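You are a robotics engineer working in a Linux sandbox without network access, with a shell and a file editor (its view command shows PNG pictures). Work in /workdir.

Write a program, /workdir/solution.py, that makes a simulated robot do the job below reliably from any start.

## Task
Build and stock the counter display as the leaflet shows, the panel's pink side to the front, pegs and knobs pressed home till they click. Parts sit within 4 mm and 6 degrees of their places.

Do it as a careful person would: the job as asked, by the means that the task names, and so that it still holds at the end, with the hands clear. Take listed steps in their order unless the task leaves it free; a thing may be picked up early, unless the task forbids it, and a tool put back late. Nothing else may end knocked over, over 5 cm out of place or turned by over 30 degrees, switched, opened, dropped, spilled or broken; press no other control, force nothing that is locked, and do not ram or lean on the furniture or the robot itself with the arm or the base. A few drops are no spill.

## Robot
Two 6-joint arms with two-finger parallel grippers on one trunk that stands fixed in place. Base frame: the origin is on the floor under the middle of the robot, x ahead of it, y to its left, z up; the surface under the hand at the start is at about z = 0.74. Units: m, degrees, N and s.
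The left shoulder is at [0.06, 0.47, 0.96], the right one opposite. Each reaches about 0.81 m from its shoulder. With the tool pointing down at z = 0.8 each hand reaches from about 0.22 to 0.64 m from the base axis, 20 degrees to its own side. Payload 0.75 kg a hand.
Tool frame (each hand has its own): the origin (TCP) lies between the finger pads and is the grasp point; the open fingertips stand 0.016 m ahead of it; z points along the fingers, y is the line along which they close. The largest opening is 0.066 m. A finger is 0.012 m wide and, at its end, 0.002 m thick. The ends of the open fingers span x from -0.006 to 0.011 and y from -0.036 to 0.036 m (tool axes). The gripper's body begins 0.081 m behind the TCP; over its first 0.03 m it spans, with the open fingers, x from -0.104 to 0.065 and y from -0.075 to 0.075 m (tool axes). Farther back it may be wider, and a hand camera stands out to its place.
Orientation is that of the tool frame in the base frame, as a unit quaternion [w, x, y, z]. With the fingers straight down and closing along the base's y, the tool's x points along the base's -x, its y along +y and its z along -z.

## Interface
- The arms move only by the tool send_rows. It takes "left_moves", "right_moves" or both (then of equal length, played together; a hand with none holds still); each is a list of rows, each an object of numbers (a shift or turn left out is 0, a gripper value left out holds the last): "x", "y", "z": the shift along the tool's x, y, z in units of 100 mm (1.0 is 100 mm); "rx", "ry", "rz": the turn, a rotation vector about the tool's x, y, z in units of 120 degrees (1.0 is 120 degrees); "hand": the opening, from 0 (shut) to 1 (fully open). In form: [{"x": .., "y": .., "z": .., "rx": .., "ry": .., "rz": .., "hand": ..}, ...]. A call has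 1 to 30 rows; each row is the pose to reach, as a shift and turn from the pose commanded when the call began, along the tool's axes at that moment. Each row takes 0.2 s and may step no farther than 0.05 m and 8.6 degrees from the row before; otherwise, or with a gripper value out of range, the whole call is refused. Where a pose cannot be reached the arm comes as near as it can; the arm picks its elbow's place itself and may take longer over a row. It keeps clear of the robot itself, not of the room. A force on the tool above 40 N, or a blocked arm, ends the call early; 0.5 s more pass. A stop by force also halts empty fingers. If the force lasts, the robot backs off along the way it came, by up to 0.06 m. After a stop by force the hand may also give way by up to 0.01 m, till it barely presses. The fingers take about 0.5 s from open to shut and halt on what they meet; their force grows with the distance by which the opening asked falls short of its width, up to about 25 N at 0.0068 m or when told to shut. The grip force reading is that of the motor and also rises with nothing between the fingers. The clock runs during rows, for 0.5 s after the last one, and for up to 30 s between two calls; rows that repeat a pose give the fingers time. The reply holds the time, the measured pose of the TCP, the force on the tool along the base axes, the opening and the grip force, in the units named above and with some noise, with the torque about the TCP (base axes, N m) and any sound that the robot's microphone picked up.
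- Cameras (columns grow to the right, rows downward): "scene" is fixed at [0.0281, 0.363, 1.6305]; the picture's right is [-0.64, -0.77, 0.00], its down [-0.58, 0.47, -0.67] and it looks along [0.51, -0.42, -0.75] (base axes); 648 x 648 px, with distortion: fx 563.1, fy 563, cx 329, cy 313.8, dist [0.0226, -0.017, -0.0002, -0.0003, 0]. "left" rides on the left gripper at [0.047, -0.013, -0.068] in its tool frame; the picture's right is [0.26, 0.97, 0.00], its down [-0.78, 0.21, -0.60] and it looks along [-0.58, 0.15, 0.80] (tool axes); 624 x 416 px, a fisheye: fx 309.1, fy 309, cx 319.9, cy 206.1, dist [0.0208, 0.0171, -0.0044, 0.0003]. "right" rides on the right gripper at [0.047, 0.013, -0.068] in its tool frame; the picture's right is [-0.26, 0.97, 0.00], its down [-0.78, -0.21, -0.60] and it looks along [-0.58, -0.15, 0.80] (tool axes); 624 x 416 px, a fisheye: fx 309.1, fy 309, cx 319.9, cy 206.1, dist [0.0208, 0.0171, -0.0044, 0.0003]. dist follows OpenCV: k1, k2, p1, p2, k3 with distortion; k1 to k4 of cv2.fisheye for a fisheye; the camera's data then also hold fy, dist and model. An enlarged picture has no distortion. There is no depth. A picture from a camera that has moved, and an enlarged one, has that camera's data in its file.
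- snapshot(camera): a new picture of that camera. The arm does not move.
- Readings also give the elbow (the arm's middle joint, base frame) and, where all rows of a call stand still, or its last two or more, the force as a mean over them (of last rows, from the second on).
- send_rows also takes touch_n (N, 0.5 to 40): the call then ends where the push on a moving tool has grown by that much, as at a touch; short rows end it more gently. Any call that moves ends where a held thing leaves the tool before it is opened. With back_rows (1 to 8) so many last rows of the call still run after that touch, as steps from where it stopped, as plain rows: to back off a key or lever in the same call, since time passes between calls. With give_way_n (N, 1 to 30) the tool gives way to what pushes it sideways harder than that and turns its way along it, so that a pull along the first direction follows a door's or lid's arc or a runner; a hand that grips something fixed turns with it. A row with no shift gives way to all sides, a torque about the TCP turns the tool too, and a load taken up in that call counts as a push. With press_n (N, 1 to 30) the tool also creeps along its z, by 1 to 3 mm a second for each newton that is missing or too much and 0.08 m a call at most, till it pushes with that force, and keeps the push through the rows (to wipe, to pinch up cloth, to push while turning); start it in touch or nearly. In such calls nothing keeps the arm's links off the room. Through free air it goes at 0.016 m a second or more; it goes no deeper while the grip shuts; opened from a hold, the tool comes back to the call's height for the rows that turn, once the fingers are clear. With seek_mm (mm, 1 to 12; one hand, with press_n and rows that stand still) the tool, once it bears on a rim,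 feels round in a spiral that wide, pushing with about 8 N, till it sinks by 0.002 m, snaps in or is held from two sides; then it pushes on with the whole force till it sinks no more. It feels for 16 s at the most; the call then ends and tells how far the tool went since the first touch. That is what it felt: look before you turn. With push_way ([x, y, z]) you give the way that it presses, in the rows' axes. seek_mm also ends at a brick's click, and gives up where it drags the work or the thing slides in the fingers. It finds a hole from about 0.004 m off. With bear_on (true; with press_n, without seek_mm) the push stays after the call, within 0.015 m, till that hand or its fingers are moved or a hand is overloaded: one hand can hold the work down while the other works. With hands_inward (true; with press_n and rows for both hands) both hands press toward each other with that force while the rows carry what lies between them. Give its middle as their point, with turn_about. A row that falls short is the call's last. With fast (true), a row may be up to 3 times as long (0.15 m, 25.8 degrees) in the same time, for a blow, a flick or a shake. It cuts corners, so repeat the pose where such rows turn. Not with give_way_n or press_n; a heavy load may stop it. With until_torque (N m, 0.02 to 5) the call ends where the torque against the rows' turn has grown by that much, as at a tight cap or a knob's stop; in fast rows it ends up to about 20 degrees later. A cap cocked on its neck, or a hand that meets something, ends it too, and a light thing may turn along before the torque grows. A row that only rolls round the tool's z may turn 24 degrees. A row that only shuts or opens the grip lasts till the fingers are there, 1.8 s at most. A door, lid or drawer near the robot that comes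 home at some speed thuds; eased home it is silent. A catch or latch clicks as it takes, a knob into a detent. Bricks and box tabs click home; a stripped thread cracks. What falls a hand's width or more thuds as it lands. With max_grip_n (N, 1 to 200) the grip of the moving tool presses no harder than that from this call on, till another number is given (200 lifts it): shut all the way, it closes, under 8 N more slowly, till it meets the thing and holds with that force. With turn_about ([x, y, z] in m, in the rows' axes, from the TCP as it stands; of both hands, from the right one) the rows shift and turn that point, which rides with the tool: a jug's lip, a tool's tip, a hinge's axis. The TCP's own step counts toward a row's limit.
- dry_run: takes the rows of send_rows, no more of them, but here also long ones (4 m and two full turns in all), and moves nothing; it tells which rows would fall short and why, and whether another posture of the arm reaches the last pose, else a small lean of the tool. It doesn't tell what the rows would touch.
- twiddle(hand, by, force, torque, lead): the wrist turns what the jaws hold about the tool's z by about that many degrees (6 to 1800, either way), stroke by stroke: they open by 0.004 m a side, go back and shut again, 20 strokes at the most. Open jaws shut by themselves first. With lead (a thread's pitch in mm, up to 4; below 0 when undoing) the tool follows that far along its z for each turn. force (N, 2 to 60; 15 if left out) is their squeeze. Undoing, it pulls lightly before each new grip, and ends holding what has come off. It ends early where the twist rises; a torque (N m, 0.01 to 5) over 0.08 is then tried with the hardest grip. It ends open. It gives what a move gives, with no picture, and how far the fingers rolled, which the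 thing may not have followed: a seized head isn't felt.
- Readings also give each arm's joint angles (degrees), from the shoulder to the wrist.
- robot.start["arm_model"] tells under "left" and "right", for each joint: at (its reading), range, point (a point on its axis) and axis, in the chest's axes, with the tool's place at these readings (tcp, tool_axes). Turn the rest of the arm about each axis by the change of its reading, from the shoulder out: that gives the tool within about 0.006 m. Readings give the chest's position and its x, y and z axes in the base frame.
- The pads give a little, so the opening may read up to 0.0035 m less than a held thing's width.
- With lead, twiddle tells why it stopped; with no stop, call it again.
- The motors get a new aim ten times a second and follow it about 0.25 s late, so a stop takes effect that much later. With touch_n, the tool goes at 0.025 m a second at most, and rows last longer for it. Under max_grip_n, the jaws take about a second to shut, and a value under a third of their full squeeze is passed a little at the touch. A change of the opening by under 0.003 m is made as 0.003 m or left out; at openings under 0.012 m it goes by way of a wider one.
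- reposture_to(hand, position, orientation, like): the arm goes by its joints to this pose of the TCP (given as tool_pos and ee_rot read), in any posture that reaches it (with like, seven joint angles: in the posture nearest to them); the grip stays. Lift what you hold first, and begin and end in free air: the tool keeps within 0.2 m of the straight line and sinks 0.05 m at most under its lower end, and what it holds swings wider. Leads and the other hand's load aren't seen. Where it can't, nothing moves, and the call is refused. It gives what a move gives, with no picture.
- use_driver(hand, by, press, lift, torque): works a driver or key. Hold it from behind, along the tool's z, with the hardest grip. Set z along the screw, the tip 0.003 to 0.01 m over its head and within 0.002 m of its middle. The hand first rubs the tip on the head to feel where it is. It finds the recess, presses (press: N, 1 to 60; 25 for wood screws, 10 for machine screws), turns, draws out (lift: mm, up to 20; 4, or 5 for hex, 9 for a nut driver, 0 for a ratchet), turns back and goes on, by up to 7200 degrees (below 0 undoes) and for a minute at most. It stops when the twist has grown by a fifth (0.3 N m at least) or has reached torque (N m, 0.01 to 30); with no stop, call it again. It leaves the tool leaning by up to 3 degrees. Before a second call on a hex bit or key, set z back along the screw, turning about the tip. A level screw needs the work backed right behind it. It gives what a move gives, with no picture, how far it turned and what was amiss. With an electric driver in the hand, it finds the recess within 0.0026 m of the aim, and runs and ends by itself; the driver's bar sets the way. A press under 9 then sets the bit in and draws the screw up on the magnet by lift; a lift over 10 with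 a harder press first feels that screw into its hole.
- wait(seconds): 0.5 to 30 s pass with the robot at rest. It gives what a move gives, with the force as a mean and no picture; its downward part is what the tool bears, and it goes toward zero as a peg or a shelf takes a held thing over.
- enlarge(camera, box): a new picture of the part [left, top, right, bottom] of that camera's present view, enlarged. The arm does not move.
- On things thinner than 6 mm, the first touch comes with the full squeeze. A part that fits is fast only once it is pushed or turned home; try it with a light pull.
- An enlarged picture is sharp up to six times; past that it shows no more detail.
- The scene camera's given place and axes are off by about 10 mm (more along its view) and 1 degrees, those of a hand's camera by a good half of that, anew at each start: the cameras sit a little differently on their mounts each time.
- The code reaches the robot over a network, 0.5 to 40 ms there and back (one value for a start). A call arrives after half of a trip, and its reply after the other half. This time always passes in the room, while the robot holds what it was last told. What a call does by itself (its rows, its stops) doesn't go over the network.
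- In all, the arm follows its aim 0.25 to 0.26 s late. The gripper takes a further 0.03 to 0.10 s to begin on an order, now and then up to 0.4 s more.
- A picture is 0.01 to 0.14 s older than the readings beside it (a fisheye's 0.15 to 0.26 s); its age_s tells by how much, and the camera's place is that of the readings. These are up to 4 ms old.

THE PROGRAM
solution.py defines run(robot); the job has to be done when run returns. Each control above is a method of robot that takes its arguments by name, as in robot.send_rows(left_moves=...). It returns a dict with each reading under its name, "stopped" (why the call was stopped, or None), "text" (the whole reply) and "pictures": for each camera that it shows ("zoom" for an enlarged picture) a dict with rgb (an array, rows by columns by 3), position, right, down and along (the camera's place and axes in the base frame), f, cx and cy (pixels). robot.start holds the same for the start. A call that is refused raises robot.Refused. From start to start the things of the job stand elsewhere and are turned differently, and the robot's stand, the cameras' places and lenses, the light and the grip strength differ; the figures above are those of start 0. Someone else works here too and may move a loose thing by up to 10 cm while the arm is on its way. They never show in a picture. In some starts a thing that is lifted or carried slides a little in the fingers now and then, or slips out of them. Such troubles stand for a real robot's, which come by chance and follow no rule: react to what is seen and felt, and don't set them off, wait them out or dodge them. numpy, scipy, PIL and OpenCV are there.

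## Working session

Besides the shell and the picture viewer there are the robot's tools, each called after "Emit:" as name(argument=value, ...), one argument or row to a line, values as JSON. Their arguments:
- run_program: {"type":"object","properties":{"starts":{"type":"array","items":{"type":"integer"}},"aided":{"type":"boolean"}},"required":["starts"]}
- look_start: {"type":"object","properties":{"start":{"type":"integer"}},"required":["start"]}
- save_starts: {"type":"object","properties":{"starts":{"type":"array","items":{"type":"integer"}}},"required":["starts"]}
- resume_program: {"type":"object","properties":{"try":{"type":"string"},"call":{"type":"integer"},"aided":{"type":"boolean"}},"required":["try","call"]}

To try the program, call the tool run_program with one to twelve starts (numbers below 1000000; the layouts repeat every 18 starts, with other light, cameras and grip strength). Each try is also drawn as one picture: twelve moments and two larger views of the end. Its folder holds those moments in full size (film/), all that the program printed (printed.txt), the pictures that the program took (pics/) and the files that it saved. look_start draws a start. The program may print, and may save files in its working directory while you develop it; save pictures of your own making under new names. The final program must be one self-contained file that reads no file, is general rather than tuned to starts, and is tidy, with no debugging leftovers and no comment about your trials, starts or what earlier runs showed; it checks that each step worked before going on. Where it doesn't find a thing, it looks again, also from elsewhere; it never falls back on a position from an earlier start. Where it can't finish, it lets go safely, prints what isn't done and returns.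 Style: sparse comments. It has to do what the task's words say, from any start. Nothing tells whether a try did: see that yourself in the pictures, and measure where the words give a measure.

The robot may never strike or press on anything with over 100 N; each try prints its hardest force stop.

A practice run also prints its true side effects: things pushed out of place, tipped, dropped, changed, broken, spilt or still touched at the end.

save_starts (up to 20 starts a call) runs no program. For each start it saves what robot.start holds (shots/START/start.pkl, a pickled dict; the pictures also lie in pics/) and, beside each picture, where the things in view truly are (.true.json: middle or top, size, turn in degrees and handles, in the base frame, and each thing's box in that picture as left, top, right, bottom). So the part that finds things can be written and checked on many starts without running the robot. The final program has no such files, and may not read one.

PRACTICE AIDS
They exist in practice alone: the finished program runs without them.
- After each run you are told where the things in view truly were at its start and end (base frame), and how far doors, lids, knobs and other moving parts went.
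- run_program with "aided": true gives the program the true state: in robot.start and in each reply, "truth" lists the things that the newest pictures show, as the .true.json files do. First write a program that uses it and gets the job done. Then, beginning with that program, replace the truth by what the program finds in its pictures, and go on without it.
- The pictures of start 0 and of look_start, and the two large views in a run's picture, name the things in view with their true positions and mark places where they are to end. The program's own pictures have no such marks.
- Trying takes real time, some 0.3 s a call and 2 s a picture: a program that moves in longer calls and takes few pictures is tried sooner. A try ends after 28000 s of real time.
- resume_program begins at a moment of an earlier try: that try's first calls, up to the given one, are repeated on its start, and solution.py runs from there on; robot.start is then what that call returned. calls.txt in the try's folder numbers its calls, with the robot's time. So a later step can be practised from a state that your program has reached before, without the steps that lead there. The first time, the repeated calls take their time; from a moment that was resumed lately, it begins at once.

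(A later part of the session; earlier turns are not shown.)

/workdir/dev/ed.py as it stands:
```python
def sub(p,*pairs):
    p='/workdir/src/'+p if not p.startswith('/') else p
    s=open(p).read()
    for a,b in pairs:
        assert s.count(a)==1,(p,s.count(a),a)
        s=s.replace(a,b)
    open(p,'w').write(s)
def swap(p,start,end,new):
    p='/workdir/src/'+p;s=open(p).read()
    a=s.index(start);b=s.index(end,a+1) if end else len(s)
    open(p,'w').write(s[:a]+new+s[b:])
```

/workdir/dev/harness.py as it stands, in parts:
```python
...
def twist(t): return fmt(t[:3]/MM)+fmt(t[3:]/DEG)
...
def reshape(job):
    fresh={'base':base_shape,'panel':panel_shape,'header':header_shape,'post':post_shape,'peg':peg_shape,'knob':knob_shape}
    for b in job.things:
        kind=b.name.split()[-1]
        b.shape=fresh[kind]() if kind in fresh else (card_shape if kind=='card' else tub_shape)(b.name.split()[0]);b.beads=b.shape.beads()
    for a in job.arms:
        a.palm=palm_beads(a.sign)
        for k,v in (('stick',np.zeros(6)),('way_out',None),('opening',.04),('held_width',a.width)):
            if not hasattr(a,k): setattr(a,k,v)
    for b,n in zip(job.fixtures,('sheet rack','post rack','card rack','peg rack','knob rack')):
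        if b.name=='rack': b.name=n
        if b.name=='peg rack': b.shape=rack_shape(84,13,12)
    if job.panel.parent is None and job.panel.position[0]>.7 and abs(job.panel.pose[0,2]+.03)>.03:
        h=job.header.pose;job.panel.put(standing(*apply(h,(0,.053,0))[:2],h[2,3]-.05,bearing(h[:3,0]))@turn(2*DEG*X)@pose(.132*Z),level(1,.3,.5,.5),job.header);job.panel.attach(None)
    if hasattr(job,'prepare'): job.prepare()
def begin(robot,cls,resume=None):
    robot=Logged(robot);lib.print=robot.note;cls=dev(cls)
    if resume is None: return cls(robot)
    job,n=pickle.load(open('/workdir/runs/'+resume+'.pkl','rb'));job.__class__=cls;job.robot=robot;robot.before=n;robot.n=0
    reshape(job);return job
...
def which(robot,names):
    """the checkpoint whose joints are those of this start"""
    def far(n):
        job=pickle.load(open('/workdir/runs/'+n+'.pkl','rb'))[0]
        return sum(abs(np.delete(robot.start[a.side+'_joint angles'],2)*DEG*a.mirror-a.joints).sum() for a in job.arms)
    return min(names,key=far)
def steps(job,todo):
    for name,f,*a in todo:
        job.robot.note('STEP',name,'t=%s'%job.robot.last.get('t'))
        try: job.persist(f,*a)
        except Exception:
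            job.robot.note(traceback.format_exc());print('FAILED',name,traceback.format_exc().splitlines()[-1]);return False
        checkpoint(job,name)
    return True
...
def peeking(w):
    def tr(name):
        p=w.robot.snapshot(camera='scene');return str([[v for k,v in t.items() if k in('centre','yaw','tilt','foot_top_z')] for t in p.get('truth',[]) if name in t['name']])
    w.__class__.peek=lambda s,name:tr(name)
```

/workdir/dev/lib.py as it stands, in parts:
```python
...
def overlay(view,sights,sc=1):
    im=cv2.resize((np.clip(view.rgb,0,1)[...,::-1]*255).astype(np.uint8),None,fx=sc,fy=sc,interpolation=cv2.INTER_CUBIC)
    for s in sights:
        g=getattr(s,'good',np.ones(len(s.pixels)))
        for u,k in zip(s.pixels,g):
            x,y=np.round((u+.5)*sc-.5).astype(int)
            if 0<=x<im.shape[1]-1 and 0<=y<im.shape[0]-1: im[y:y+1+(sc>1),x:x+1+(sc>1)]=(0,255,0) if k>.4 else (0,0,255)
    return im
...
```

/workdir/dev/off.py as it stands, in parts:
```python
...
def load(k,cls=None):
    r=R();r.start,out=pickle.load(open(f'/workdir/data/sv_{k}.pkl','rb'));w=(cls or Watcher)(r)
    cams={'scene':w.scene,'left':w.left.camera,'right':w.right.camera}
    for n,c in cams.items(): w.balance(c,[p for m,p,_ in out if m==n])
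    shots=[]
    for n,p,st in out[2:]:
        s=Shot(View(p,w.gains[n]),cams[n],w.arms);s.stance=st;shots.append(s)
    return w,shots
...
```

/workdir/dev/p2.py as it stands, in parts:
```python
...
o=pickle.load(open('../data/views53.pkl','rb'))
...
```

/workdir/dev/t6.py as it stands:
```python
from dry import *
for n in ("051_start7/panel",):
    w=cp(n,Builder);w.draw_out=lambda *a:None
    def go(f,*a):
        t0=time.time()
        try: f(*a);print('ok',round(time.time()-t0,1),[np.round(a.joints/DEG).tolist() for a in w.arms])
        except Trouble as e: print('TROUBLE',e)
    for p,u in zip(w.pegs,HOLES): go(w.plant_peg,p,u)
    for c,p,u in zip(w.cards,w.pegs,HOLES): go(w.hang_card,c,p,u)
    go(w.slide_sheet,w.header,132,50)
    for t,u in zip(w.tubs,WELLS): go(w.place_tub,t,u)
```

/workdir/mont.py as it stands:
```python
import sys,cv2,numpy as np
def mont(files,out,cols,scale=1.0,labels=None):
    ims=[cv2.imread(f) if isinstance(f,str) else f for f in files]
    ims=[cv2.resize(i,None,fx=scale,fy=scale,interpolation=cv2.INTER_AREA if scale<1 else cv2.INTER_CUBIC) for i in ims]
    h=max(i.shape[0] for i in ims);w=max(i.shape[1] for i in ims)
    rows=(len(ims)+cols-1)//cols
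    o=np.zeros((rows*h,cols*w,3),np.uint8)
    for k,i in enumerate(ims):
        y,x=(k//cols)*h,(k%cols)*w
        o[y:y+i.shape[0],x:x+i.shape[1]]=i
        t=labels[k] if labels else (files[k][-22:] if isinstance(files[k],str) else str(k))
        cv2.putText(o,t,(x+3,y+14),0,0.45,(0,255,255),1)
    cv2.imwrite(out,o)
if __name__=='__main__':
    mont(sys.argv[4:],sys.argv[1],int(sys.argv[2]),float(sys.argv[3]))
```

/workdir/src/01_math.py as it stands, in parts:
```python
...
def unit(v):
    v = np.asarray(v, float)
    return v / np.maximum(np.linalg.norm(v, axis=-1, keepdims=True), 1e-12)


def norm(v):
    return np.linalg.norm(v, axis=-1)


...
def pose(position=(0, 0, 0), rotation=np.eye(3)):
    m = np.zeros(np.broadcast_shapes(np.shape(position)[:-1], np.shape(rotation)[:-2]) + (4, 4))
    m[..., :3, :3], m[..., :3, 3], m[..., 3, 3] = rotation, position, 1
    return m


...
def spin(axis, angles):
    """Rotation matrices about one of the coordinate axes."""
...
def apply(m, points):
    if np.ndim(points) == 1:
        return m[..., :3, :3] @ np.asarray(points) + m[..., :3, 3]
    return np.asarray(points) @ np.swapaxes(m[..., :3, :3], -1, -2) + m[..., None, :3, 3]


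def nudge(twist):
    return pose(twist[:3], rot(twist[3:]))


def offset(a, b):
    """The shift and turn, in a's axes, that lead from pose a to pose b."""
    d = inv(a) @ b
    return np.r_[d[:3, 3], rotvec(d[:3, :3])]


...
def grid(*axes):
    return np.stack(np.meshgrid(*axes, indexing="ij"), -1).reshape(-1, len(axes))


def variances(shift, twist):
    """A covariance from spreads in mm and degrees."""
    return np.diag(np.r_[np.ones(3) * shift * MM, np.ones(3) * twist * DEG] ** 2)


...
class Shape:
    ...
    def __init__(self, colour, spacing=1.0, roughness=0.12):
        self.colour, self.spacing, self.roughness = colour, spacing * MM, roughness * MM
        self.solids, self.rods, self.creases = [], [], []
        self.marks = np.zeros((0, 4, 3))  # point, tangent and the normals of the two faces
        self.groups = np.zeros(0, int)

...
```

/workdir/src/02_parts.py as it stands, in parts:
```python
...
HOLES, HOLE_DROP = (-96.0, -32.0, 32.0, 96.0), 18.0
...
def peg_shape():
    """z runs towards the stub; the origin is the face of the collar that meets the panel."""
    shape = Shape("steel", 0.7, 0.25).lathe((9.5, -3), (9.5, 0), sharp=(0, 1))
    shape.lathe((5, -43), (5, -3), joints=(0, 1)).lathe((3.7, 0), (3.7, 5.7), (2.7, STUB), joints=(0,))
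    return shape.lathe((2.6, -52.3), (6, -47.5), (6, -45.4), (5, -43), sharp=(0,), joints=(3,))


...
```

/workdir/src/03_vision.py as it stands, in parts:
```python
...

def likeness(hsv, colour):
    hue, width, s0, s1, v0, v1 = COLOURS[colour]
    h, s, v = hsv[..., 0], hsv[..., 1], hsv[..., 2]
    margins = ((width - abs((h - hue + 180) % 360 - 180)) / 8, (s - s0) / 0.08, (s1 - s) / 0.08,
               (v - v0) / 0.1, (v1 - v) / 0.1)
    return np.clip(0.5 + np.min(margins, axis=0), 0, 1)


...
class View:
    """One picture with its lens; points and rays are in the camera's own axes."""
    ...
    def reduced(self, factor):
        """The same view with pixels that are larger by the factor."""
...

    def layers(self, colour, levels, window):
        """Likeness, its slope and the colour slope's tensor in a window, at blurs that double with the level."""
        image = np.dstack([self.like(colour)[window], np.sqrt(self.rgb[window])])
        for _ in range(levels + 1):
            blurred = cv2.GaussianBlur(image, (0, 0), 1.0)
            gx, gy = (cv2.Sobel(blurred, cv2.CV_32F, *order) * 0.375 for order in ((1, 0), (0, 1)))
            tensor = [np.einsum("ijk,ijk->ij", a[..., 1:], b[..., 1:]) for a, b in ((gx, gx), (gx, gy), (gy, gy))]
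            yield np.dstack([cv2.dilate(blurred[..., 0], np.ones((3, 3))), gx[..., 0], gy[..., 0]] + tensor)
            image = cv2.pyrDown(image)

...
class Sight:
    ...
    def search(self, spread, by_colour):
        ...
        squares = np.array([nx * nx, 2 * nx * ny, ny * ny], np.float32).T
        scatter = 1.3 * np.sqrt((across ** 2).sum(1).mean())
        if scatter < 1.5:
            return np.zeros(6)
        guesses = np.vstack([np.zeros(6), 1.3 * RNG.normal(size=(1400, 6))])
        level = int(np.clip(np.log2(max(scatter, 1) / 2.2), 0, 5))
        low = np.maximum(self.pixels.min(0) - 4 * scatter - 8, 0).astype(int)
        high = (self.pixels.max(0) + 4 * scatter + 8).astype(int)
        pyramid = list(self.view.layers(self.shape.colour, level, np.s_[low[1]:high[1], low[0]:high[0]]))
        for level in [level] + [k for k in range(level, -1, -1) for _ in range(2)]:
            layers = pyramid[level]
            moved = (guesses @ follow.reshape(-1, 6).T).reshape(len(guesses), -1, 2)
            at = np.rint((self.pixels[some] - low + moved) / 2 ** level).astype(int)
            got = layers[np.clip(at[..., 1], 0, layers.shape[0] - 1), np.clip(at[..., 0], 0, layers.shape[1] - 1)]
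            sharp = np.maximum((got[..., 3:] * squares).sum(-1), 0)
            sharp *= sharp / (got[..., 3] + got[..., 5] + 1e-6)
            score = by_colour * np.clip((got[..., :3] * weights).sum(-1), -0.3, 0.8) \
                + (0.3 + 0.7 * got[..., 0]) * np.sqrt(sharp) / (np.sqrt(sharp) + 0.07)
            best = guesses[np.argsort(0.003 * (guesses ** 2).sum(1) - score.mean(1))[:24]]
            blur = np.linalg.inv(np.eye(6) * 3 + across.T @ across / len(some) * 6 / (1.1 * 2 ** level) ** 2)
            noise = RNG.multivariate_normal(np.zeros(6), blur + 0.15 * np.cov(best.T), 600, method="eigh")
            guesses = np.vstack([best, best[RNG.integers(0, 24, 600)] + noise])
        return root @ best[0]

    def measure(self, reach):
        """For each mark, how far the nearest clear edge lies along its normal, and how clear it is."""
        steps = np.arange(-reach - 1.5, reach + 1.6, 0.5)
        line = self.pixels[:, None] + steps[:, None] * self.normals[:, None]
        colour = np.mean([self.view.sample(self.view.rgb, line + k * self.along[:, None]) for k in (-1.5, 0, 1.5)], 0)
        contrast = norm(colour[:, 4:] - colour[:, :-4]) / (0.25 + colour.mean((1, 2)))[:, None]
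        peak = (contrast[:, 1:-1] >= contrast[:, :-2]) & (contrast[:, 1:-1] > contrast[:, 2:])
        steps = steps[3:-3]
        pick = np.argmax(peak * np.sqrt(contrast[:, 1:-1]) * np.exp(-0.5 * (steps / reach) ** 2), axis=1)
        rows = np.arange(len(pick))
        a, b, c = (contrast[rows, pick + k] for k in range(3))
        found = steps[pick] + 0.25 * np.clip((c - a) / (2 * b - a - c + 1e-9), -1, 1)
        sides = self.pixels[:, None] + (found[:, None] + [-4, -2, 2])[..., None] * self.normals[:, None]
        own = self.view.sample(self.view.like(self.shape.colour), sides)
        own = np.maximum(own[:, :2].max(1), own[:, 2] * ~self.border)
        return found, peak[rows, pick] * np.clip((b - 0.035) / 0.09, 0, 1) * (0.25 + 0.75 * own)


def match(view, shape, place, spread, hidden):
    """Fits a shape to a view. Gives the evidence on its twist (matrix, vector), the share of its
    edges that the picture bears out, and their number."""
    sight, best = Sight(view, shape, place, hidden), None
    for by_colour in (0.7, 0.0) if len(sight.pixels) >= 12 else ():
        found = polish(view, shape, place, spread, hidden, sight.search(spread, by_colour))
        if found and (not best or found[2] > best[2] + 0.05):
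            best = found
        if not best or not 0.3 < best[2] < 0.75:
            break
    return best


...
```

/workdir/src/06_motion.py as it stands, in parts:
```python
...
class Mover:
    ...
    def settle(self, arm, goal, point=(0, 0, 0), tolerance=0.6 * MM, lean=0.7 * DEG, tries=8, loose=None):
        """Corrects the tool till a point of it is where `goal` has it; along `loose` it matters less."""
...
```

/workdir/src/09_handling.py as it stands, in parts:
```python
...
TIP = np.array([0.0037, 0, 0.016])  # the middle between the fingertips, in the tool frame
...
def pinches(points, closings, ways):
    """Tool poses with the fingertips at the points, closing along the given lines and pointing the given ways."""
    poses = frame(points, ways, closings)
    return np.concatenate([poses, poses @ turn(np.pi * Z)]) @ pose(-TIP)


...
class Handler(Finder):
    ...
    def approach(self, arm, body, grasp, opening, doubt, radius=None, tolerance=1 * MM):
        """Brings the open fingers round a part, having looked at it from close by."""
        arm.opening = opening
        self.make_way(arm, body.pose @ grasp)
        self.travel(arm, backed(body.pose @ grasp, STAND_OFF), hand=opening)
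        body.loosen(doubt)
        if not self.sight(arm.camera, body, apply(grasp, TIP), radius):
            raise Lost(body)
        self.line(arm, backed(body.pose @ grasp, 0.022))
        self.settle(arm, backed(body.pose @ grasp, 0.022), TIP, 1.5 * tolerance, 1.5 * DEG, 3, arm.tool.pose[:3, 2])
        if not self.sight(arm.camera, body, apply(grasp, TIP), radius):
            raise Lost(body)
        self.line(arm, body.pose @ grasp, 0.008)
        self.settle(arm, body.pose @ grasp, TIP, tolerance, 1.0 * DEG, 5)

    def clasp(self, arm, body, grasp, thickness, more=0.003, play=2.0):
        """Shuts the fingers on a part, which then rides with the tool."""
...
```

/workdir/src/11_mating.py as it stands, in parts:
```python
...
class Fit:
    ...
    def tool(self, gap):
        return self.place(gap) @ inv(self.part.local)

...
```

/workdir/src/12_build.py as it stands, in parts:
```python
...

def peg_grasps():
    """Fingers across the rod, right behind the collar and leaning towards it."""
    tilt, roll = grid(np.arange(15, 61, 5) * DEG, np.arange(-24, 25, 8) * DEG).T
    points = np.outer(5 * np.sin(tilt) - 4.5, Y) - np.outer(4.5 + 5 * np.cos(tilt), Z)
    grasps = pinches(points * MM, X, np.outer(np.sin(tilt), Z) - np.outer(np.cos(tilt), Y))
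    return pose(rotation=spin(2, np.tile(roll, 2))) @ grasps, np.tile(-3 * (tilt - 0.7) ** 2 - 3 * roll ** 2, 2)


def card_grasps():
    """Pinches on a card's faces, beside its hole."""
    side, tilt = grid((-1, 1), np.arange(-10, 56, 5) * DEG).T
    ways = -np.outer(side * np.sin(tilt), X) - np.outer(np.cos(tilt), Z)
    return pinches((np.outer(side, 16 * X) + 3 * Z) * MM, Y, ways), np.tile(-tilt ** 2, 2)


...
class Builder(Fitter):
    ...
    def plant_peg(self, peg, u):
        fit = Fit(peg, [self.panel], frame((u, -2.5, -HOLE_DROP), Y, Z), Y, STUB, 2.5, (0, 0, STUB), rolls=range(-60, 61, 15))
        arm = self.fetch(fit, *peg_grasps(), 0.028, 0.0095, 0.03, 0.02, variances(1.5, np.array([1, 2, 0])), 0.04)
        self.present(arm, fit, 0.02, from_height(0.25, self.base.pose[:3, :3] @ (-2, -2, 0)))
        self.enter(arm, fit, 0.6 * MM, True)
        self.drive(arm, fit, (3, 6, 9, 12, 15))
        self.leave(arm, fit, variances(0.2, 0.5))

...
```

View /workdir/v/a.png

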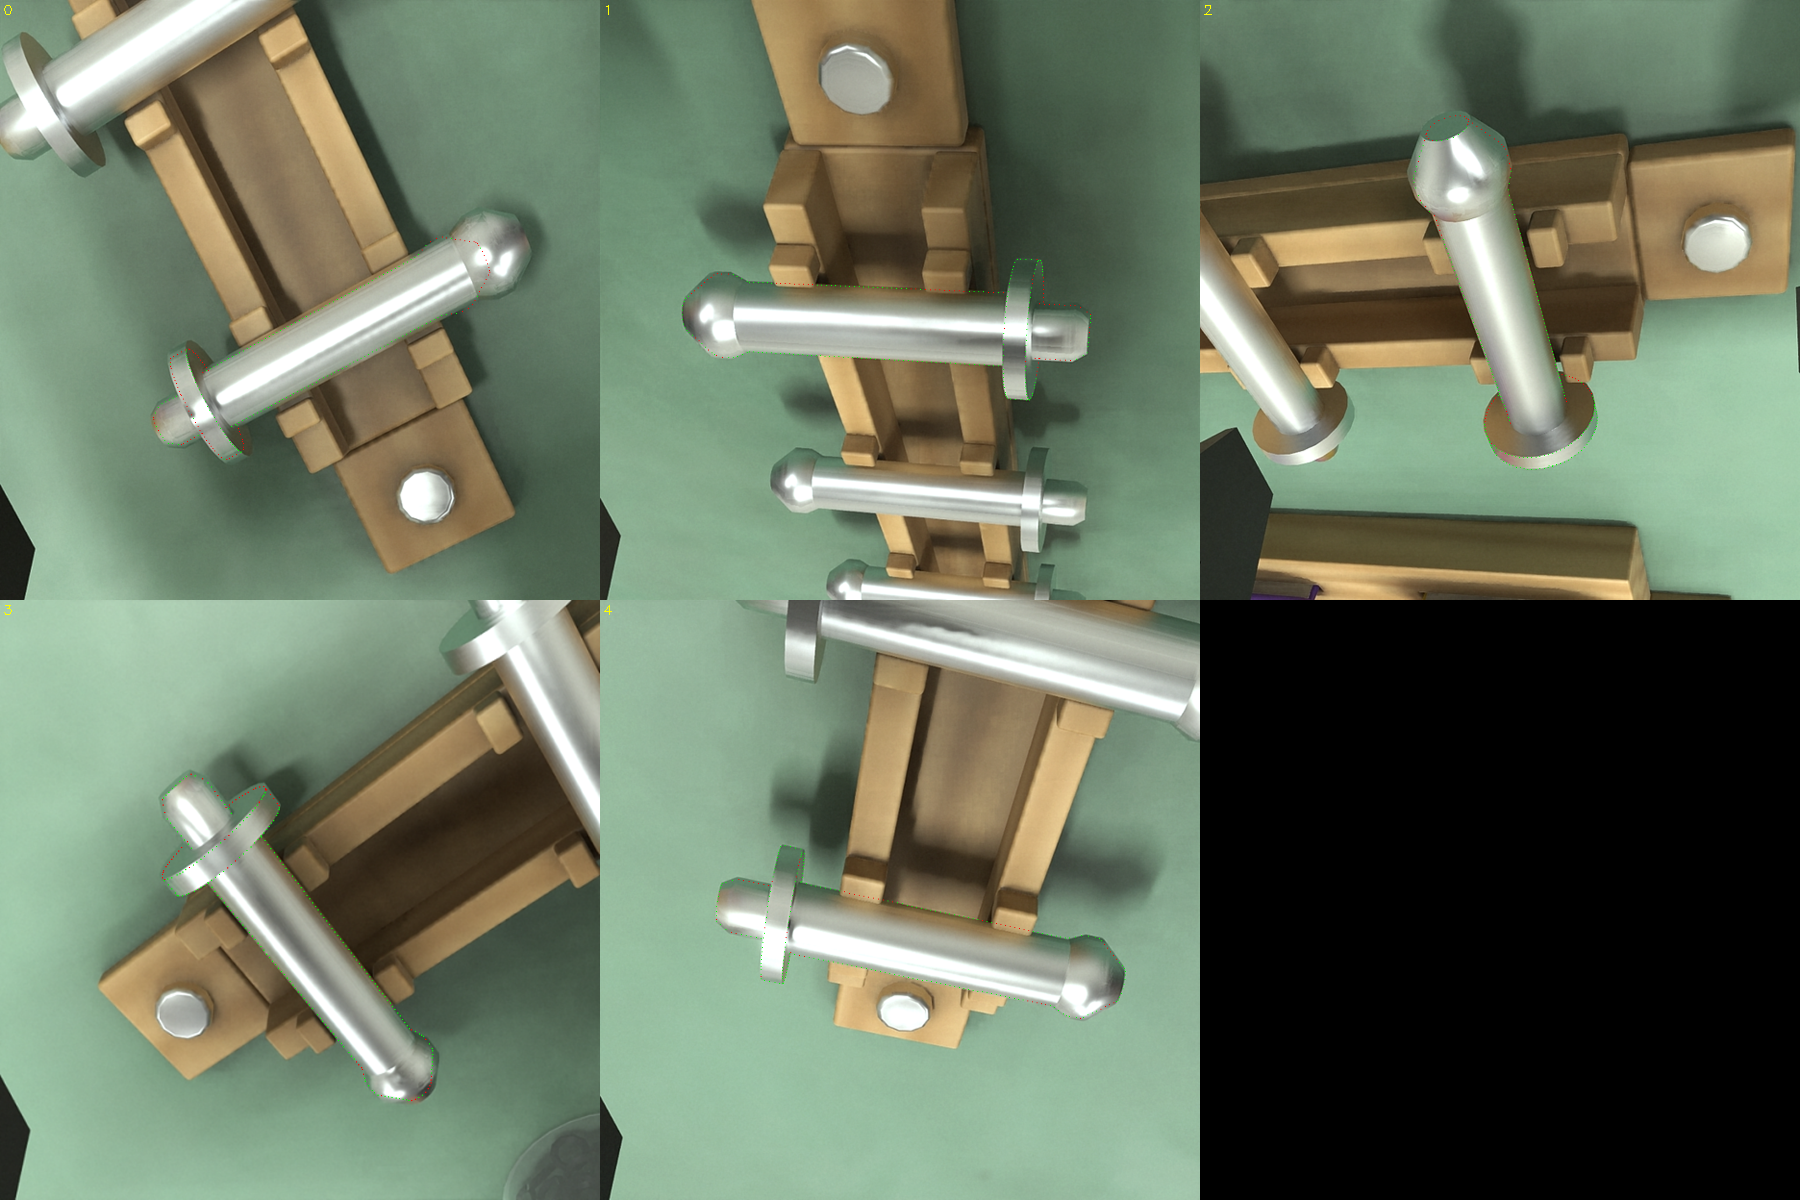

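```bash
cd /workdir; cp src/03_vision.py /tmp/03_old.py; cat > /tmp/e.py <<'E'
from ed import *
sub('03_vision.py',('''            blurred = cv2.GaussianBlur(image, (0, 0), 1.0)
''','''            blurred = cv2.GaussianBlur(image, (0, 0), 1.0)
            if colour == "steel":
                blurred[..., 1:] = OPT[0] * (blurred - cv2.GaussianBlur(image, (0, 0), OPT[1]))[..., 1:]
'''),('''            score = by_colour * np.clip''','''            score = by_colour * (level > OPT[2] or self.shape.colour != "steel") * np.clip'''),
('''        peak = (contrast''','''        if self.shape.colour == "steel":
            step = colour[:, 4:] - colour[:, :-4]
            contrast = OPT[3] * np.maximum((unit(step) * (step - cv2.GaussianBlur(step, (0, 1), OPT[4]))).sum(-1), 0) / (0.25 + colour.mean((1, 2)))[:, None]
        peak = (contrast'''),
('''        return found, peak''','''        own = np.maximum(own, OPT[5] * (self.shape.colour == "steel"))
        return found, peak'''),
('def likeness','OPT = [2, 2.0, 1, 2.0, 4.0, 0.7]\n\n\ndef likeness'))
E
./py /tmp/e.py; cat > dev/p3.py <<'E'
from p2 import *
import lib
cv2.setNumThreads(1)
views=list(o['peg'])
s=peg_shape()
def fitv(x,pl,sp,rough):
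    v=View(x[0],x[1]);d=np.linalg.norm(pl[:3,3])-.01;v=v.reduced(rough*MM*v.focal[0]/d);return match(v,s,pl,sp,nothing)
def ends(pl): return apply(pl,np.array([(0,0,.0075),(0,0,-.052)]))
if not os.path.exists('/tmp/ref.pkl'):
  ref=[];ims=[]
  for x in views:
    best=max(((r[2],pl@nudge(r[4]),r) for pl in [x[2][0]@nudge(RNG.normal(size=6)*[.003,.003,.003,.02,.02,0]) for _ in range(15)] for r in [fitv(x,pl,variances(4,np.array([3,3,0])),.15)]),key=lambda a:a[0])
    ref.append(best[1]);print(round(best[0],2),twist(offset(x[2][0],best[1])));ims.append(overlay(best[2][5].view,[best[2][5]],2))
  mont([cv2.resize(i,(600,600)) for i in ims],'../v/a.png',3,1);pickle.dump(ref,open('/tmp/ref.pkl','wb'))
ref=pickle.load(open('/tmp/ref.pkl','rb'))
def test(rough,n=10):
  out=[]
  for x,t in zip(views,ref):
    res=[]
    for _ in range(n):
        pl=t@nudge(RNG.normal(size=6)*[.002,.002,.002,.02,.02,0]);r=fitv(x,pl,variances(2.2,np.array([1.5,1.5,0])),rough)
        e=ends(pl@nudge(r[4]));e0=ends(t);res.append((norm(np.cross(e,unit(e0))).max()/MM,r[2]))
    res=np.array(res);out.append('%d e%.2f s%.2f'%((res[:,0]<.5).sum(),np.median(res[:,0]),np.median(res[:,1])))
  print(rough,OPT,out)
if __name__=='__main__':
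  for rough in (.12,.2,.3): test(rough)
E
export OMP_NUM_THREADS=1 OPENBLAS_NUM_THREADS=1; time ./py p3.py
```

```text
0.87 [2.8 0.6 -2.2][-1.6 3.8 -0.0]
0.81 [2.0 1.1 -0.0][-1.3 3.7 0.0]
0.84 [2.8 0.7 -0.2][-1.1 3.2 -0.0]
0.81 [1.7 -1.6 -1.7][-1.9 3.4 0.0]
0.7 [4.5 -2.9 -1.3][-3.3 1.8 -0.0]
0.12 [2, 2.0, 1, 2.0, 4.0, 0.7] ['2 e1.09 s0.71', '10 e0.03 s0.81', '9 e0.16 s0.81', '4 e0.85 s0.61', '9 e0.07 s0.69']
0.2 [2, 2.0, 1, 2.0, 4.0, 0.7] ['8 e0.39 s0.80', '10 e0.08 s0.85', '8 e0.21 s0.83', '2 e1.12 s0.65', '9 e0.36 s0.70']
0.3 [2, 2.0, 1, 2.0, 4.0, 0.7] ['3 e2.46 s0.83', '10 e0.18 s0.89', '9 e0.15 s0.85', '2 e0.97 s0.79', '7 e0.42 s0.81']
real	0m32.233s
user	0m31.648s
sys	0m0.576s
```

```bash
cd /workdir; cat > /tmp/s.py <<'E'
from p3 import *
for opt in eval(sys.argv[1]):
    OPT[:]=opt;test(.17,8)
E
export OMP_NUM_THREADS=1 OPENBLAS_NUM_THREADS=1; ./py /tmp/s.py "[[2,2,1,2,4,.7],[4,2,1,2,4,.7],[6,1.5,1,2,4,.7],[4,2,9,2,4,.7],[4,2,2,2,4,.7]]" & ./py /tmp/s.py "[[8,1.4,2,2,4,.7],[4,2,0,2,4,.7],[3,3,2,2,4,.7],[4,2,2,3,3,.7],[10,2,2,2,4,.7]]"; wait
```

```text
0.17 [2, 2, 1, 2, 4, 0.7] ['4 e0.47 s0.76', '8 e0.05 s0.81', '8 e0.13 s0.83', '7 e0.14 s0.91', '4 e0.53 s0.67']
0.17 [4, 2, 1, 2, 4, 0.7] ['2 e0.91 s0.72', '8 e0.06 s0.81', '5 e0.27 s0.80', '6 e0.15 s0.90', '6 e0.10 s0.69']
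0.17 [6, 1.5, 1, 2, 4, 0.7] ['1 e1.68 s0.71', '8 e0.07 s0.81', '7 e0.19 s0.82', '6 e0.14 s0.90', '4 e0.48 s0.70']
0.17 [4, 2, 9, 2, 4, 0.7] ['3 e1.23 s0.70', '8 e0.06 s0.82', '7 e0.16 s0.81', '7 e0.14 s0.90', '6 e0.36 s0.65']
0.17 [4, 2, 2, 2, 4, 0.7] ['4 e0.59 s0.72', '8 e0.05 s0.81', '7 e0.26 s0.80', '7 e0.12 s0.89', '6 e0.36 s0.68']
0.17 [8, 1.4, 2, 2, 4, 0.7] ['1 e0.98 s0.72', '8 e0.05 s0.81', '8 e0.11 s0.82', '7 e0.16 s0.90', '6 e0.29 s0.66']
0.17 [4, 2, 0, 2, 4, 0.7] ['2 e1.06 s0.73', '8 e0.06 s0.81', '6 e0.08 s0.82', '7 e0.13 s0.90', '5 e0.35 s0.67']
0.17 [3, 3, 2, 2, 4, 0.7] ['2 e0.65 s0.72', '8 e0.06 s0.82', '5 e0.32 s0.77', '1 e1.03 s0.60', '6 e0.38 s0.68']
0.17 [4, 2, 2, 3, 3, 0.7] ['2 e1.17 s0.76', '8 e0.04 s0.85', '7 e0.14 s0.83', '8 e0.09 s0.92', '5 e0.36 s0.70']
0.17 [10, 2, 2, 2, 4, 0.7] ['0 e1.19 s0.73', '8 e0.05 s0.81', '3 e0.98 s0.76', '8 e0.16 s0.87', '6 e0.19 s0.67']
```

```bash
cd /workdir; cp /tmp/03_old.py src/03_vision.py; cat > /tmp/e.py <<'E'
from ed import *
sub('03_vision.py',('''            blurred = cv2.GaussianBlur(image, (0, 0), 1.0)
''','''            blurred = cv2.GaussianBlur(image, (0, 0), 1.0)
            if shiny:
                blurred[..., 1:] = 2 * (blurred - cv2.GaussianBlur(image, (0, 0), 2.0))[..., 1:]
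'''),('def layers(self, colour, levels, window):','def layers(self, colour, shiny, levels, window):'),
('''        pyramid = list(self.view.layers(self.shape.colour, level,''','''        shiny = self.shape.shiny
        pyramid = list(self.view.layers(self.shape.colour, shiny, level,'''),
('''            score = by_colour * np.clip''','''            score = by_colour * (level > 1 or not shiny) * np.clip'''),
('''        contrast = norm(colour[:, 4:] - colour[:, :-4]) / (0.25 + colour.mean((1, 2)))[:, None]
''','''        change = colour[:, 4:] - colour[:, :-4]
        abrupt = 2 * (unit(change) * (change - cv2.GaussianBlur(change, (0, 1), 4.0))).sum(-1).clip(0)
        contrast = (abrupt if self.shape.shiny else norm(change)) / (0.25 + colour.mean((1, 2)))[:, None]
'''),
('''own[:, 2] * ~self.border)''','''own[:, 2] * ~self.border).clip(0.7 * self.shape.shiny)'''),
('''in (0.7, 0.0) if len''','''in (0.7, 0.0) * (1 + shape.shiny) if len'''),
('''best[2] + 0.05)''','''best[2] + 0.05 * (not shape.shiny))'''),
('''best[2] < 0.75:''','''best[2] < 0.75 + 0.1 * shape.shiny:'''))
sub('01_math.py',('''        self.solids, self.rods, self.creases = [], [], []
''','''        self.shiny = colour == "steel"  # its rim mirrors the room, so only abrupt changes count as its edges
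        self.solids, self.rods, self.creases = [], [], []
'''))
sub('02_parts.py',('0.7, 0.25)','0.7, 0.17)'))
sub('12_build.py',('0.028, 0.0095,','0.028, 0.010,'),('variances(1.5, np.array([1, 2, 0])), 0.04)','variances(2.5, np.array([1.5, 2, 0])), 0.04)'))
sub('/workdir/dev/harness.py',("    for b,n in zip(job.fixtures","    for b in job.fixtures: b.shape.shiny=False\n    for b,n in zip(job.fixtures"))
E
./py /tmp/e.py; cat > /tmp/s.py <<'E'
from p3 import *
import p3;p3.OPT=0
test(.17)
E
./py /tmp/s.py; cat > solution.py <<'E'
import sys; sys.path.insert(0,'/workdir/dev')
from harness import *
def run(robot):
    w=begin(robot,Builder,which(robot,['051_start7/panel','042_start16/panel']));peeking(w)
    lib.TRIES=1;steps(w,[('peg%d'%k,w.plant_peg,w.pegs[k],HOLES[k]) for k in range(4)])
E
```

```text
0.17 0 ['2 e1.00 s0.75', '10 e0.06 s0.81', '10 e0.05 s0.85', '9 e0.13 s0.91', '9 e0.09 s0.69']
```

Emit:
resume_program(
  try="051_start7",
  call=221,
  aided=true,
)

```text
start 7: the program ran to its end; ended at 368 s after 12 calls; force stops 0; side effects: none; picture: runs/054_start7/film.png
truly, at the start (base frame, m): display base middle [0.593, -0.125, 0.757], turned -93.0 degrees; grooved post middle [0.555, 0.28, 0.854], turned -180.0 degrees; grooved post middle [0.555, 0.21, 0.854], turned -180.0 degrees; pink peg panel middle [0.746, 0.2, 0.81], turned -90.0 degrees; header sign middle [0.695, 0.2, 0.769], turned -90.0 degrees; red hair tie card middle [0.625, -0.442, 0.784], turned -90.0 degrees; yellow hair tie card middle [0.565, -0.358, 0.784], turned -90.0 degrees; blue hair tie card middle [0.625, -0.358, 0.784], turned -90.0 degrees; purple hair tie card middle [0.565, -0.442, 0.784], turned -90.0 degrees; black elastics tub middle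 [0.414, -0.186, 0.761], turned -135.0 degrees; orange elastics tub middle [0.426, -0.077, 0.761], turned 47.0 degrees; green elastics tub middle [0.57, 0.105, 0.761], turned 68.0 degrees; pink post knob middle [0.457, 0.251, 0.76], turned -91.0 degrees; pink post knob middle [0.457, 0.197, 0.76], turned -93.0 degrees; display peg middle [0.466, -0.331, 0.761], turned -90.0 degrees; display peg middle [0.466, -0.377, 0.761], turned -90.0 degrees
truly, at the end (base frame, m): display base middle [0.358, -0.014, 0.757], turned -88.0 degrees; grooved post middle [0.411, -0.154, 0.858], turned 92.0 degrees; pink peg panel middle [0.406, -0.011, 0.84], turned -88.0 degrees; header sign middle [0.695, 0.2, 0.769], turned -90.0 degrees; red hair tie card middle [0.625, -0.442, 0.784], turned -90.0 degrees; yellow hair tie card middle [0.565, -0.358, 0.784], turned -90.0 degrees; blue hair tie card middle [0.625, -0.358, 0.784], turned -90.0 degrees; purple hair tie card middle [0.565, -0.442, 0.784], turned -90.0 degrees; black elastics tub middle [0.382, -0.342, 0.761], turned -165.0 degrees; orange elastics tub middle [0.26, -0.266, 0.761], turned 16.0 degrees; green elastics tub middle [0.377, 0.237, 0.761], turned 98.0 degrees; pink post knob middle [0.457, 0.251, 0.76], turned -91.0 degrees; pink post knob middle [0.457, 0.197, 0.76], turned -93.0 degrees; display peg middle [0.466, -0.331, 0.761], turned -90.0 degrees; display peg middle [0.466, -0.377, 0.761], turned -90.0 degrees; display peg middle [0.466, -0.423, 0.761], turned -90.0 degrees
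FAILED peg0 lib.Trouble: the fingers missed the peg
```

```bash
cd /workdir; ./lg 054 | cut -c1-190 | tail -90
```

```text
STEP peg0 t=350.4
GRASP peg right [0.0 -2.8 -9.2] z [0.00 -0.94 0.34] x [0.00 -0.34 -0.94] -1.39
#222 {'right': 21} [0.4647, -0.4721, 0.8153] F[0.8, 0.0, -0.6] w0.0277 g0.2
   see 0223_000_r peg 0.91 245 [3.9 0.1 -0.5][-1.3 2.1 0.0]
#224 {'right': 6} [0.4696, -0.47, 0.7928] F[0.3, 0.2, 6.3] w0.0277 g0.0
   see 0225_001_r peg 0.90 240 [0.8 0.1 -0.0][-0.1 0.0 -0.0]
#226 {'right': 7} [0.4788, -0.4682, 0.7727] F[-8.5, -0.1, 5.4] w0.0277 g0.0
#227 {'right': 2} [0.4787, -0.4682, 0.7724] F[-1.1, 1.4, 3.7] w0.0277 g0.1
#228 {'right': 2} [0.4787, -0.4683, 0.7723] F[3.9, 1.6, 7.0] w0.0277 g0.0
#229 {'right': 2} [0.4787, -0.4684, 0.7722] F[7.3, 3.9, 8.9] w0.0277 g0.1
#230 {'right': 2} [0.4782, -0.4699, 0.7724] F[9.9, 3.2, -8.2] w0.0281 g1.0
#231 {'right': 1} [0.478, -0.4699, 0.7725] F[7.4, -0.5, 1.0] w0.0187 g32.8
#232 {'right': 1} [0.4781, -0.4699, 0.7725] F[0.33, -0.15, 1.02] w0.0289 g0.0
#233 {'right': 8} [0.4617, -0.4687, 0.8143] F[10.8, 0.3, -8.2] w0.0289 g0.1
the fingers missed the peg
Traceback (most recent call last):
  File "/workdir/dev/harness.py", line 85, in steps
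    try: job.persist(f,*a)
         ~~~~~~~~~~~^^^^^^
  File "/workdir/src/12_build.py", line 187, in persist
    raise trouble
  File "/workdir/src/12_build.py", line 183, in persist
    return step(*parts)
  File "/workdir/src/12_build.py", line 137, in plant_peg
    arm = self.fetch(fit, *peg_grasps(), 0.028, 0.010, 0.03, 0.02, variances(2.5, np.array([1.5, 2, 0])), 0.04)
  File "/workdir/src/11_mating.py", line 72, in fetch
    self.clasp(arm, part, grasp, thickness)
    ~~~~~~~~~~^^^^^^^^^^^^^^^^^^^^^^^^^^^^^
  File "/workdir/src/09_handling.py", line 114, in clasp
    raise Trouble(f"the fingers missed the {body.name}")
lib.Trouble: the fingers missed the peg
```

```bash
cd /workdir; cat > /tmp/e.py <<'E'
from ed import *
swap('12_build.py','def peg_grasps','def card_grasps','''def peg_grasps():
    """Fingers across the middle of the rod, where they fit between the rails of its rack."""
    tilt, roll = grid(np.arange(-10, 31, 5) * DEG, np.arange(-16, 17, 8) * DEG).T
    ways = np.outer(np.sin(tilt), Z) - np.outer(np.cos(tilt), Y)
    grasps = pinches((4 * ways - 23.3 * Z) * MM, X, ways)
    return pose(rotation=spin(2, np.tile(roll, 2))) @ grasps, np.tile(-3 * (tilt - 0.15) ** 2 - 4 * roll ** 2, 2)


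''')
sub('12_build.py',('0.028, 0.010,','0.024, 0.010,'))
sub('09_handling.py',('''        self.settle(arm, body.pose @ grasp, TIP, tolerance, 1.0 * DEG, 5)
''','''        self.settle(arm, body.pose @ grasp, TIP, tolerance, 1.0 * DEG, 5)
        print("  > at", body.name, twist(offset(body.pose @ grasp @ pose(TIP), arm.tool.pose @ pose(TIP))), fmt(arm.joints / DEG, 0))
'''))
E
./py /tmp/e.py; sed -i 's/^    for c,p,u/    break\n    for c,p,u/' dev/t6.py; ./py t6.py; sed -i '/^    break$/d' dev/t6.py
```

```text
GRASP peg right [0.0 -3.9 -22.3] z [0.00 -0.97 0.26] x [0.00 -0.26 -0.97] -0.31
ok 1.8 [[17.0, 10.0, 132.0, 96.0, 59.0, -89.0], [-62.0, 44.0, 46.0, 5.0, 70.0, -63.0]]
GRASP peg right [0.0 -3.9 -22.6] z [0.00 -0.98 0.17] x [0.00 -0.17 -0.98] -0.25
ok 1.8 [[41.0, 3.0, 127.0, 90.0, 21.0, -108.0], [-56.0, 33.0, 66.0, -1.0, 64.0, -55.0]]
GRASP peg right [0.0 -3.9 -22.6] z [0.00 -0.98 0.17] x [0.00 -0.17 -0.98] -0.17
ok 2.5 [[64.0, 13.0, 128.0, -144.0, 31.0, 137.0], [-56.0, 33.0, 64.0, 8.0, 78.0, -56.0]]
GRASP peg right [0.0 -3.9 -22.6] z [0.00 -0.98 0.17] x [0.00 0.17 0.98] -0.2
ok 2.4 [[34.0, 59.0, 33.0, 60.0, 90.0, -57.0], [-57.0, 32.0, 67.0, 16.0, 88.0, 124.0]]
```

Emit:
resume_program(
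  try="051_start7",
  call=221,
  aided=true,
)

```text
start 7: the program ran to its end; ended at 402 s after 34 calls; force stops 0; side effects: none; picture: runs/055_start7/film.png
truly, at the start (base frame, m): display base middle [0.593, -0.125, 0.757], turned -93.0 degrees; grooved post middle [0.555, 0.28, 0.854], turned -180.0 degrees; grooved post middle [0.555, 0.21, 0.854], turned -180.0 degrees; pink peg panel middle [0.746, 0.2, 0.81], turned -90.0 degrees; header sign middle [0.695, 0.2, 0.769], turned -90.0 degrees; red hair tie card middle [0.625, -0.442, 0.784], turned -90.0 degrees; yellow hair tie card middle [0.565, -0.358, 0.784], turned -90.0 degrees; blue hair tie card middle [0.625, -0.358, 0.784], turned -90.0 degrees; purple hair tie card middle [0.565, -0.442, 0.784], turned -90.0 degrees; black elastics tub middle [0.414, -0.186, 0.761], turned -135.0 degrees; orange elastics tub middle [0.426, -0.077, 0.761], turned 47.0 degrees; green elastics tub middle [0.57, 0.105, 0.761], turned 68.0 degrees; pink post knob middle [0.457, 0.251, 0.76], turned -91.0 degrees; pink post knob middle [0.457, 0.197, 0.76], turned -93.0 degrees; display peg middle [0.466, -0.331, 0.761], turned -90.0 degrees; display peg middle [0.466, -0.377, 0.761], turned -90.0 degrees
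truly, at the end (base frame, m): display base middle [0.358, -0.014, 0.757], turned -88.0 degrees; grooved post middle [0.402, 0.13, 0.858], turned -88.0 degrees; grooved post middle [0.411, -0.154, 0.858], turned 92.0 degrees; pink peg panel middle [0.407, -0.01, 0.84], turned -88.0 degrees; header sign middle [0.695, 0.2, 0.769], turned -90.0 degrees; red hair tie card middle [0.625, -0.442, 0.784], turned -90.0 degrees; yellow hair tie card middle [0.565, -0.358, 0.784], turned -90.0 degrees; blue hair tie card middle [0.625, -0.358, 0.784], turned -90.0 degrees; purple hair tie card middle [0.565, -0.442, 0.784], turned -90.0 degrees; black elastics tub middle [0.382, -0.342, 0.761], turned -165.0 degrees; orange elastics tub middle [0.26, -0.266, 0.761], turned 16.0 degrees; green elastics tub middle [0.377, 0.237, 0.761], turned 98.0 degrees; pink post knob middle [0.457, 0.251, 0.76], turned -91.0 degrees; pink post knob middle [0.457, 0.197, 0.76], turned -93.0 degrees; display peg middle [0.466, -0.331, 0.761], turned -90.0 degrees; display peg middle [0.466, -0.377, 0.761], turned -90.0 degrees
FAILED peg0 lib.Lost: the peg is not where it was
```

```bash
cd /workdir; ./lg 055 | cut -c1-190 | grep -v "^  File\|^    [a-z~]" | head -120
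```

```text
STEP peg0 t=350.4
GRASP peg right [0.0 -3.9 -22.3] z [0.00 -0.97 0.26] x [0.00 -0.26 -0.97] -0.31
#222 {'right': 24} [0.4566, -0.4718, 0.8162] F[-2.6, 0.2, -1.2] w0.0238 g0.2
   see 0223_000_r peg 0.88 214 [4.7 0.0 -0.4][-1.3 2.0 0.0]
#224 {'right': 6} [0.4611, -0.4679, 0.7933] F[2.3, -0.2, 6.3] w0.0238 g0.0
   see 0225_001_r peg 0.91 240 [0.1 0.1 0.0][-0.2 0.0 -0.0]
#226 {'right': 7} [0.4671, -0.4677, 0.7719] F[-9.8, 0.7, 5.6] w0.0238 g0.1
#227 {'right': 2} [0.4678, -0.4687, 0.772] F[1.4, 1.0, 5.5] w0.0238 g0.0
#228 {'right': 2} [0.4661, -0.4695, 0.7707] F[-1.5, 0.7, 3.6] w0.0238 g0.1
#229 {'right': 2} [0.4659, -0.4684, 0.7708] F[-1.8, -0.6, -7.8] w0.0238 g0.1
#230 {'right': 2} [0.4676, -0.468, 0.7716] F[-1.9, 1.4, -8.7] w0.0238 g0.0
#231 {'right': 2} [0.4662, -0.4681, 0.7714] F[11.9, 1.2, -8.3] w0.0238 g0.0
  > at peg [0.5 1.0 -0.1][-0.1 -0.1 -0.3] [-0 25 119 -1 22 -0]
#232 {'right': 1} [0.4661, -0.4693, 0.772] F[0.7, -2.7, 0.4] w0.0086 g33.3
#233 {'right': 8} [0.4668, -0.4689, 0.8022] F[0.3, 0.0, -9.7] w0.0086 g32.5
#234 {'left': 25} [0.2674, 0.4409, 1.0695] F[3.4, 1.0, 1.5] w0.0203 g0.1
#235 {'right': 29} [0.3509, 0.0779, 0.9044] F[1.5, 4.3, 1.2] w0.0086 g32.8
#236 {'left': 22} [0.3612, 0.2004, 0.9518] F[5.7, -2.5, -1.4] w0.0203 g0.1
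   see 0237_002_l base 0.77 119 [0.2 0.7 -1.7][0.1 0.1 -0.3]
   see 0237_002_l panel 0.87 87 [0.4 0.1 -0.2][0.1 0.1 0.7]
   see 0237_002_l peg 0.83 94 [-1.3 0.5 -0.3][-1.1 -0.0 -0.0]
   see 0238_003_r peg 0.87 109 [0.5 -0.2 -0.4][0.9 0.2 -0.3]
   see 0237_002_l peg 0.84 100 [-1.9 0.5 -0.1][-1.1 -0.2 -3.7]
   see 0238_003_r peg 0.89 107 [1.2 -0.1 -0.6][1.0 0.4 -0.6]
   see 0237_002_l peg 0.86 103 [-1.8 10.1 -0.0][-1.2 0.4 -0.3]
   see 0238_003_r peg 0.88 105 [1.3 -0.0 -0.6][1.3 -0.3 0.4]
  > regarded peg aside [-0.1 2.5 5.8] gaps [20.7] sd [0.58 0.79 0.48] tilt [-0.4 -0.1 0.5]
#239 {'right': 5} [0.3576, 0.0775, 0.8996] F[-10.8, -21.0, -1.9] w0.0086 g33.1
#240 {'right': 5} [0.3646, 0.0765, 0.8983] F[-11.1, -20.9, -2.9] w0.0086 g32.4
   see 0241_004_l panel 0.74 109 [0.1 -0.1 -0.4][0.0 -0.0 0.1]
   see 0241_004_l peg 0.90 152 [0.3 -0.3 0.2][0.4 0.3 -0.3]
   see 0242_005_r panel 0.86 38 [1.2 0.6 0.6][0.0 0.0 -0.1]
   see 0242_005_r peg 0.97 53 [0.1 -0.1 -0.2][0.1 -0.1 -0.2]
  > seen peg aside [-0.1 2.4 -0.3] gaps [7.5] sd [0.25 0.21 0.21] tilt [0.1 0.5 -0.3]
#243 {'right': 4} [0.3677, 0.0749, 0.8977] F[8.5, 17.4, -2.9] w0.0086 g33.0
  > eased peg aside [-0.0 0.6 -1.3] gaps [4.7] sd [0.27 0.23 0.23] tilt [0.1 0.6 -0.4]
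#244 {'right': 3} [0.3716, 0.0749, 0.8975] F[-3.6, -7.9, 0.2] w0.0086 g32.8
  > eased peg aside [-0.0 0.4 -1.3] gaps [0.8] sd [0.29 0.26 0.26] tilt [-0.3 0.3 0.3]
#245 {'right': 3} [0.3697, 0.0749, 0.8995] F[-9.6, -21.2, -2.1] w0.0086 g33.1
  > eased peg aside [-0.0 0.3 0.5] gaps [2.7] sd [0.32 0.29 0.29] tilt [-0.0 0.1 -0.2]
#246 {'right': 3} [0.3705, 0.073, 0.8989] F[12.9, 26.1, 0.6] w0.0086 g33.1
  > eased peg aside [0.1 -1.5 0.1] gaps [2.0] sd [0.36 0.33 0.33] tilt [-0.3 0.1 0.2]
#247 {'right': 7} [0.3759, 0.0751, 0.8986] F[-14.4, -23.6, -1.5] w0.0086 g33.5
  > pecked peg aside [-0.0 0.2 -0.3] gaps [-3.5] sd [0.41 0.39 0.39] tilt [-0.0 -0.1 0.1]
   see 0248_006_l panel 0.44 35 [-0.0 0.1 0.1][0.0 0.1 -0.0]
   see 0248_006_l peg 0.88 150 [0.2 0.2 0.9][-0.9 0.1 0.4]
  > seen peg aside [-0.0 0.3 0.0] gaps [-4.4] sd [0.34 0.41 0.28] tilt [-0.8 -0.0 0.5]
#249 {'right': 3} [0.3795, 0.0751, 0.899] F[-17.6, -26.5, -2.6] w0.0086 g32.6
  > pushed peg aside [-0.0 0.1 0.1] gaps [-8.0] sd [0.42 0.47 0.37] tilt [-0.3 0.1 -0.4]
   see 0250_007_l panel 0.53 41 [-0.0 0.2 0.5][0.3 0.1 -0.0]
   see 0250_007_l peg 0.87 179 [-0.3 -0.3 -0.4][-0.3 -0.0 -0.0]
  > seen peg aside [0.0 -0.0 -0.4] gaps [-7.4] sd [0.32 0.39 0.25] tilt [-0.3 -0.0 -0.5]
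#251 {'right': 2} [0.379, 0.0752, 0.8991] F[5.0, 8.4, 2.0] w0.0086 g32.8
#252 {'right': 1} [0.3787, 0.0752, 0.8971] F[2.98, 4.93, 0.75] w0.0238 g0.0
#253 {'right': 8} [0.367, 0.0644, 0.9369] F[11.5, 21.1, -1.2] w0.0238 g0.0
   see 0254_008_l panel 0.56 105 [0.0 -0.0 -0.1][0.0 0.1 -0.1]
   see 0254_008_l peg 0.04 7 [0.0 0.0 1.1][0.0 -0.0 0.0]
  > left peg (np.float64(0.038025004414963294), np.float64(7.6810508918225855)) [-0.0 -0.0 -0.0][0.0 0.0 -0.0]
   see 0255_009_r panel 0.65 58 [0.0 0.6 0.2][0.2 0.0 -0.0]
   see 0255_009_r peg 0.09 20 [1.1 -0.0 -2.4][-0.3 -0.9 0.0]
  > left peg (np.float64(0.09338580780332231), np.float64(20.825035140140876)) [0.0 -0.0 -0.0][0.1 -0.0 -0.0]
the peg is not where it was
Traceback (most recent call last):
lib.Lost: the peg is not where it was
```

```bash
cd /workdir; python3 mont.py v/a.png 3 1 runs/055_start7/ov/024[128]* runs/055_start7/ov/025[045]*; grep -io "[^.]*\(click\|thud\|sound\|heard\)[^.]*" runs/055_start7/*.txt | sort | uniq -c | head; cat dev/log.py
```

```text
import time,pickle
class Logged:
    """dev wrapper: writes every reply's unusual lines to log.txt"""
    def __init__(s,robot,name='log.txt'):
        s.r=robot;s.start=robot.start;s.Refused=robot.Refused;s.f=open(name,'w');s.n=0;s.before=0;s.last=robot.start
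    def note(s,*a): print(*a,file=s.f,flush=True)
    def __getattr__(s,k):
        fn=getattr(s.r,k)
        def call(**kw):
            try: r=fn(**kw)
            except s.Refused as e:
                s.note('   REFUSED',k,e);raise
            s.n+=1
            if 'left_tool_pos' in r: s.last=r
            usual=('t:','left_','right_','chest ','left joints allow','right joints allow')
            odd=[l for l in r.get('text','').splitlines() if l.strip() and not l.startswith(usual)] if k not in('snapshot','enlarge') else []
            d={a:(len(b) if a.endswith('moves') else b) for a,b in kw.items() if a not in('position','orientation','like')}
            side=[x for x in('left','right') if x+'_moves' in kw or kw.get('hand')==x]
            rd=' '.join(f"{r[x+'_tool_pos']} F{r.get(x+'_mean force',r[x+'_wrist_force'])} w{r[x+'_grip_width']} g{r[x+'_grasp_force']}" for x in side if x+'_tool_pos' in r)
            s.note(f'#{s.n+s.before}',k,d,rd,*odd)
            return r
        return call
```

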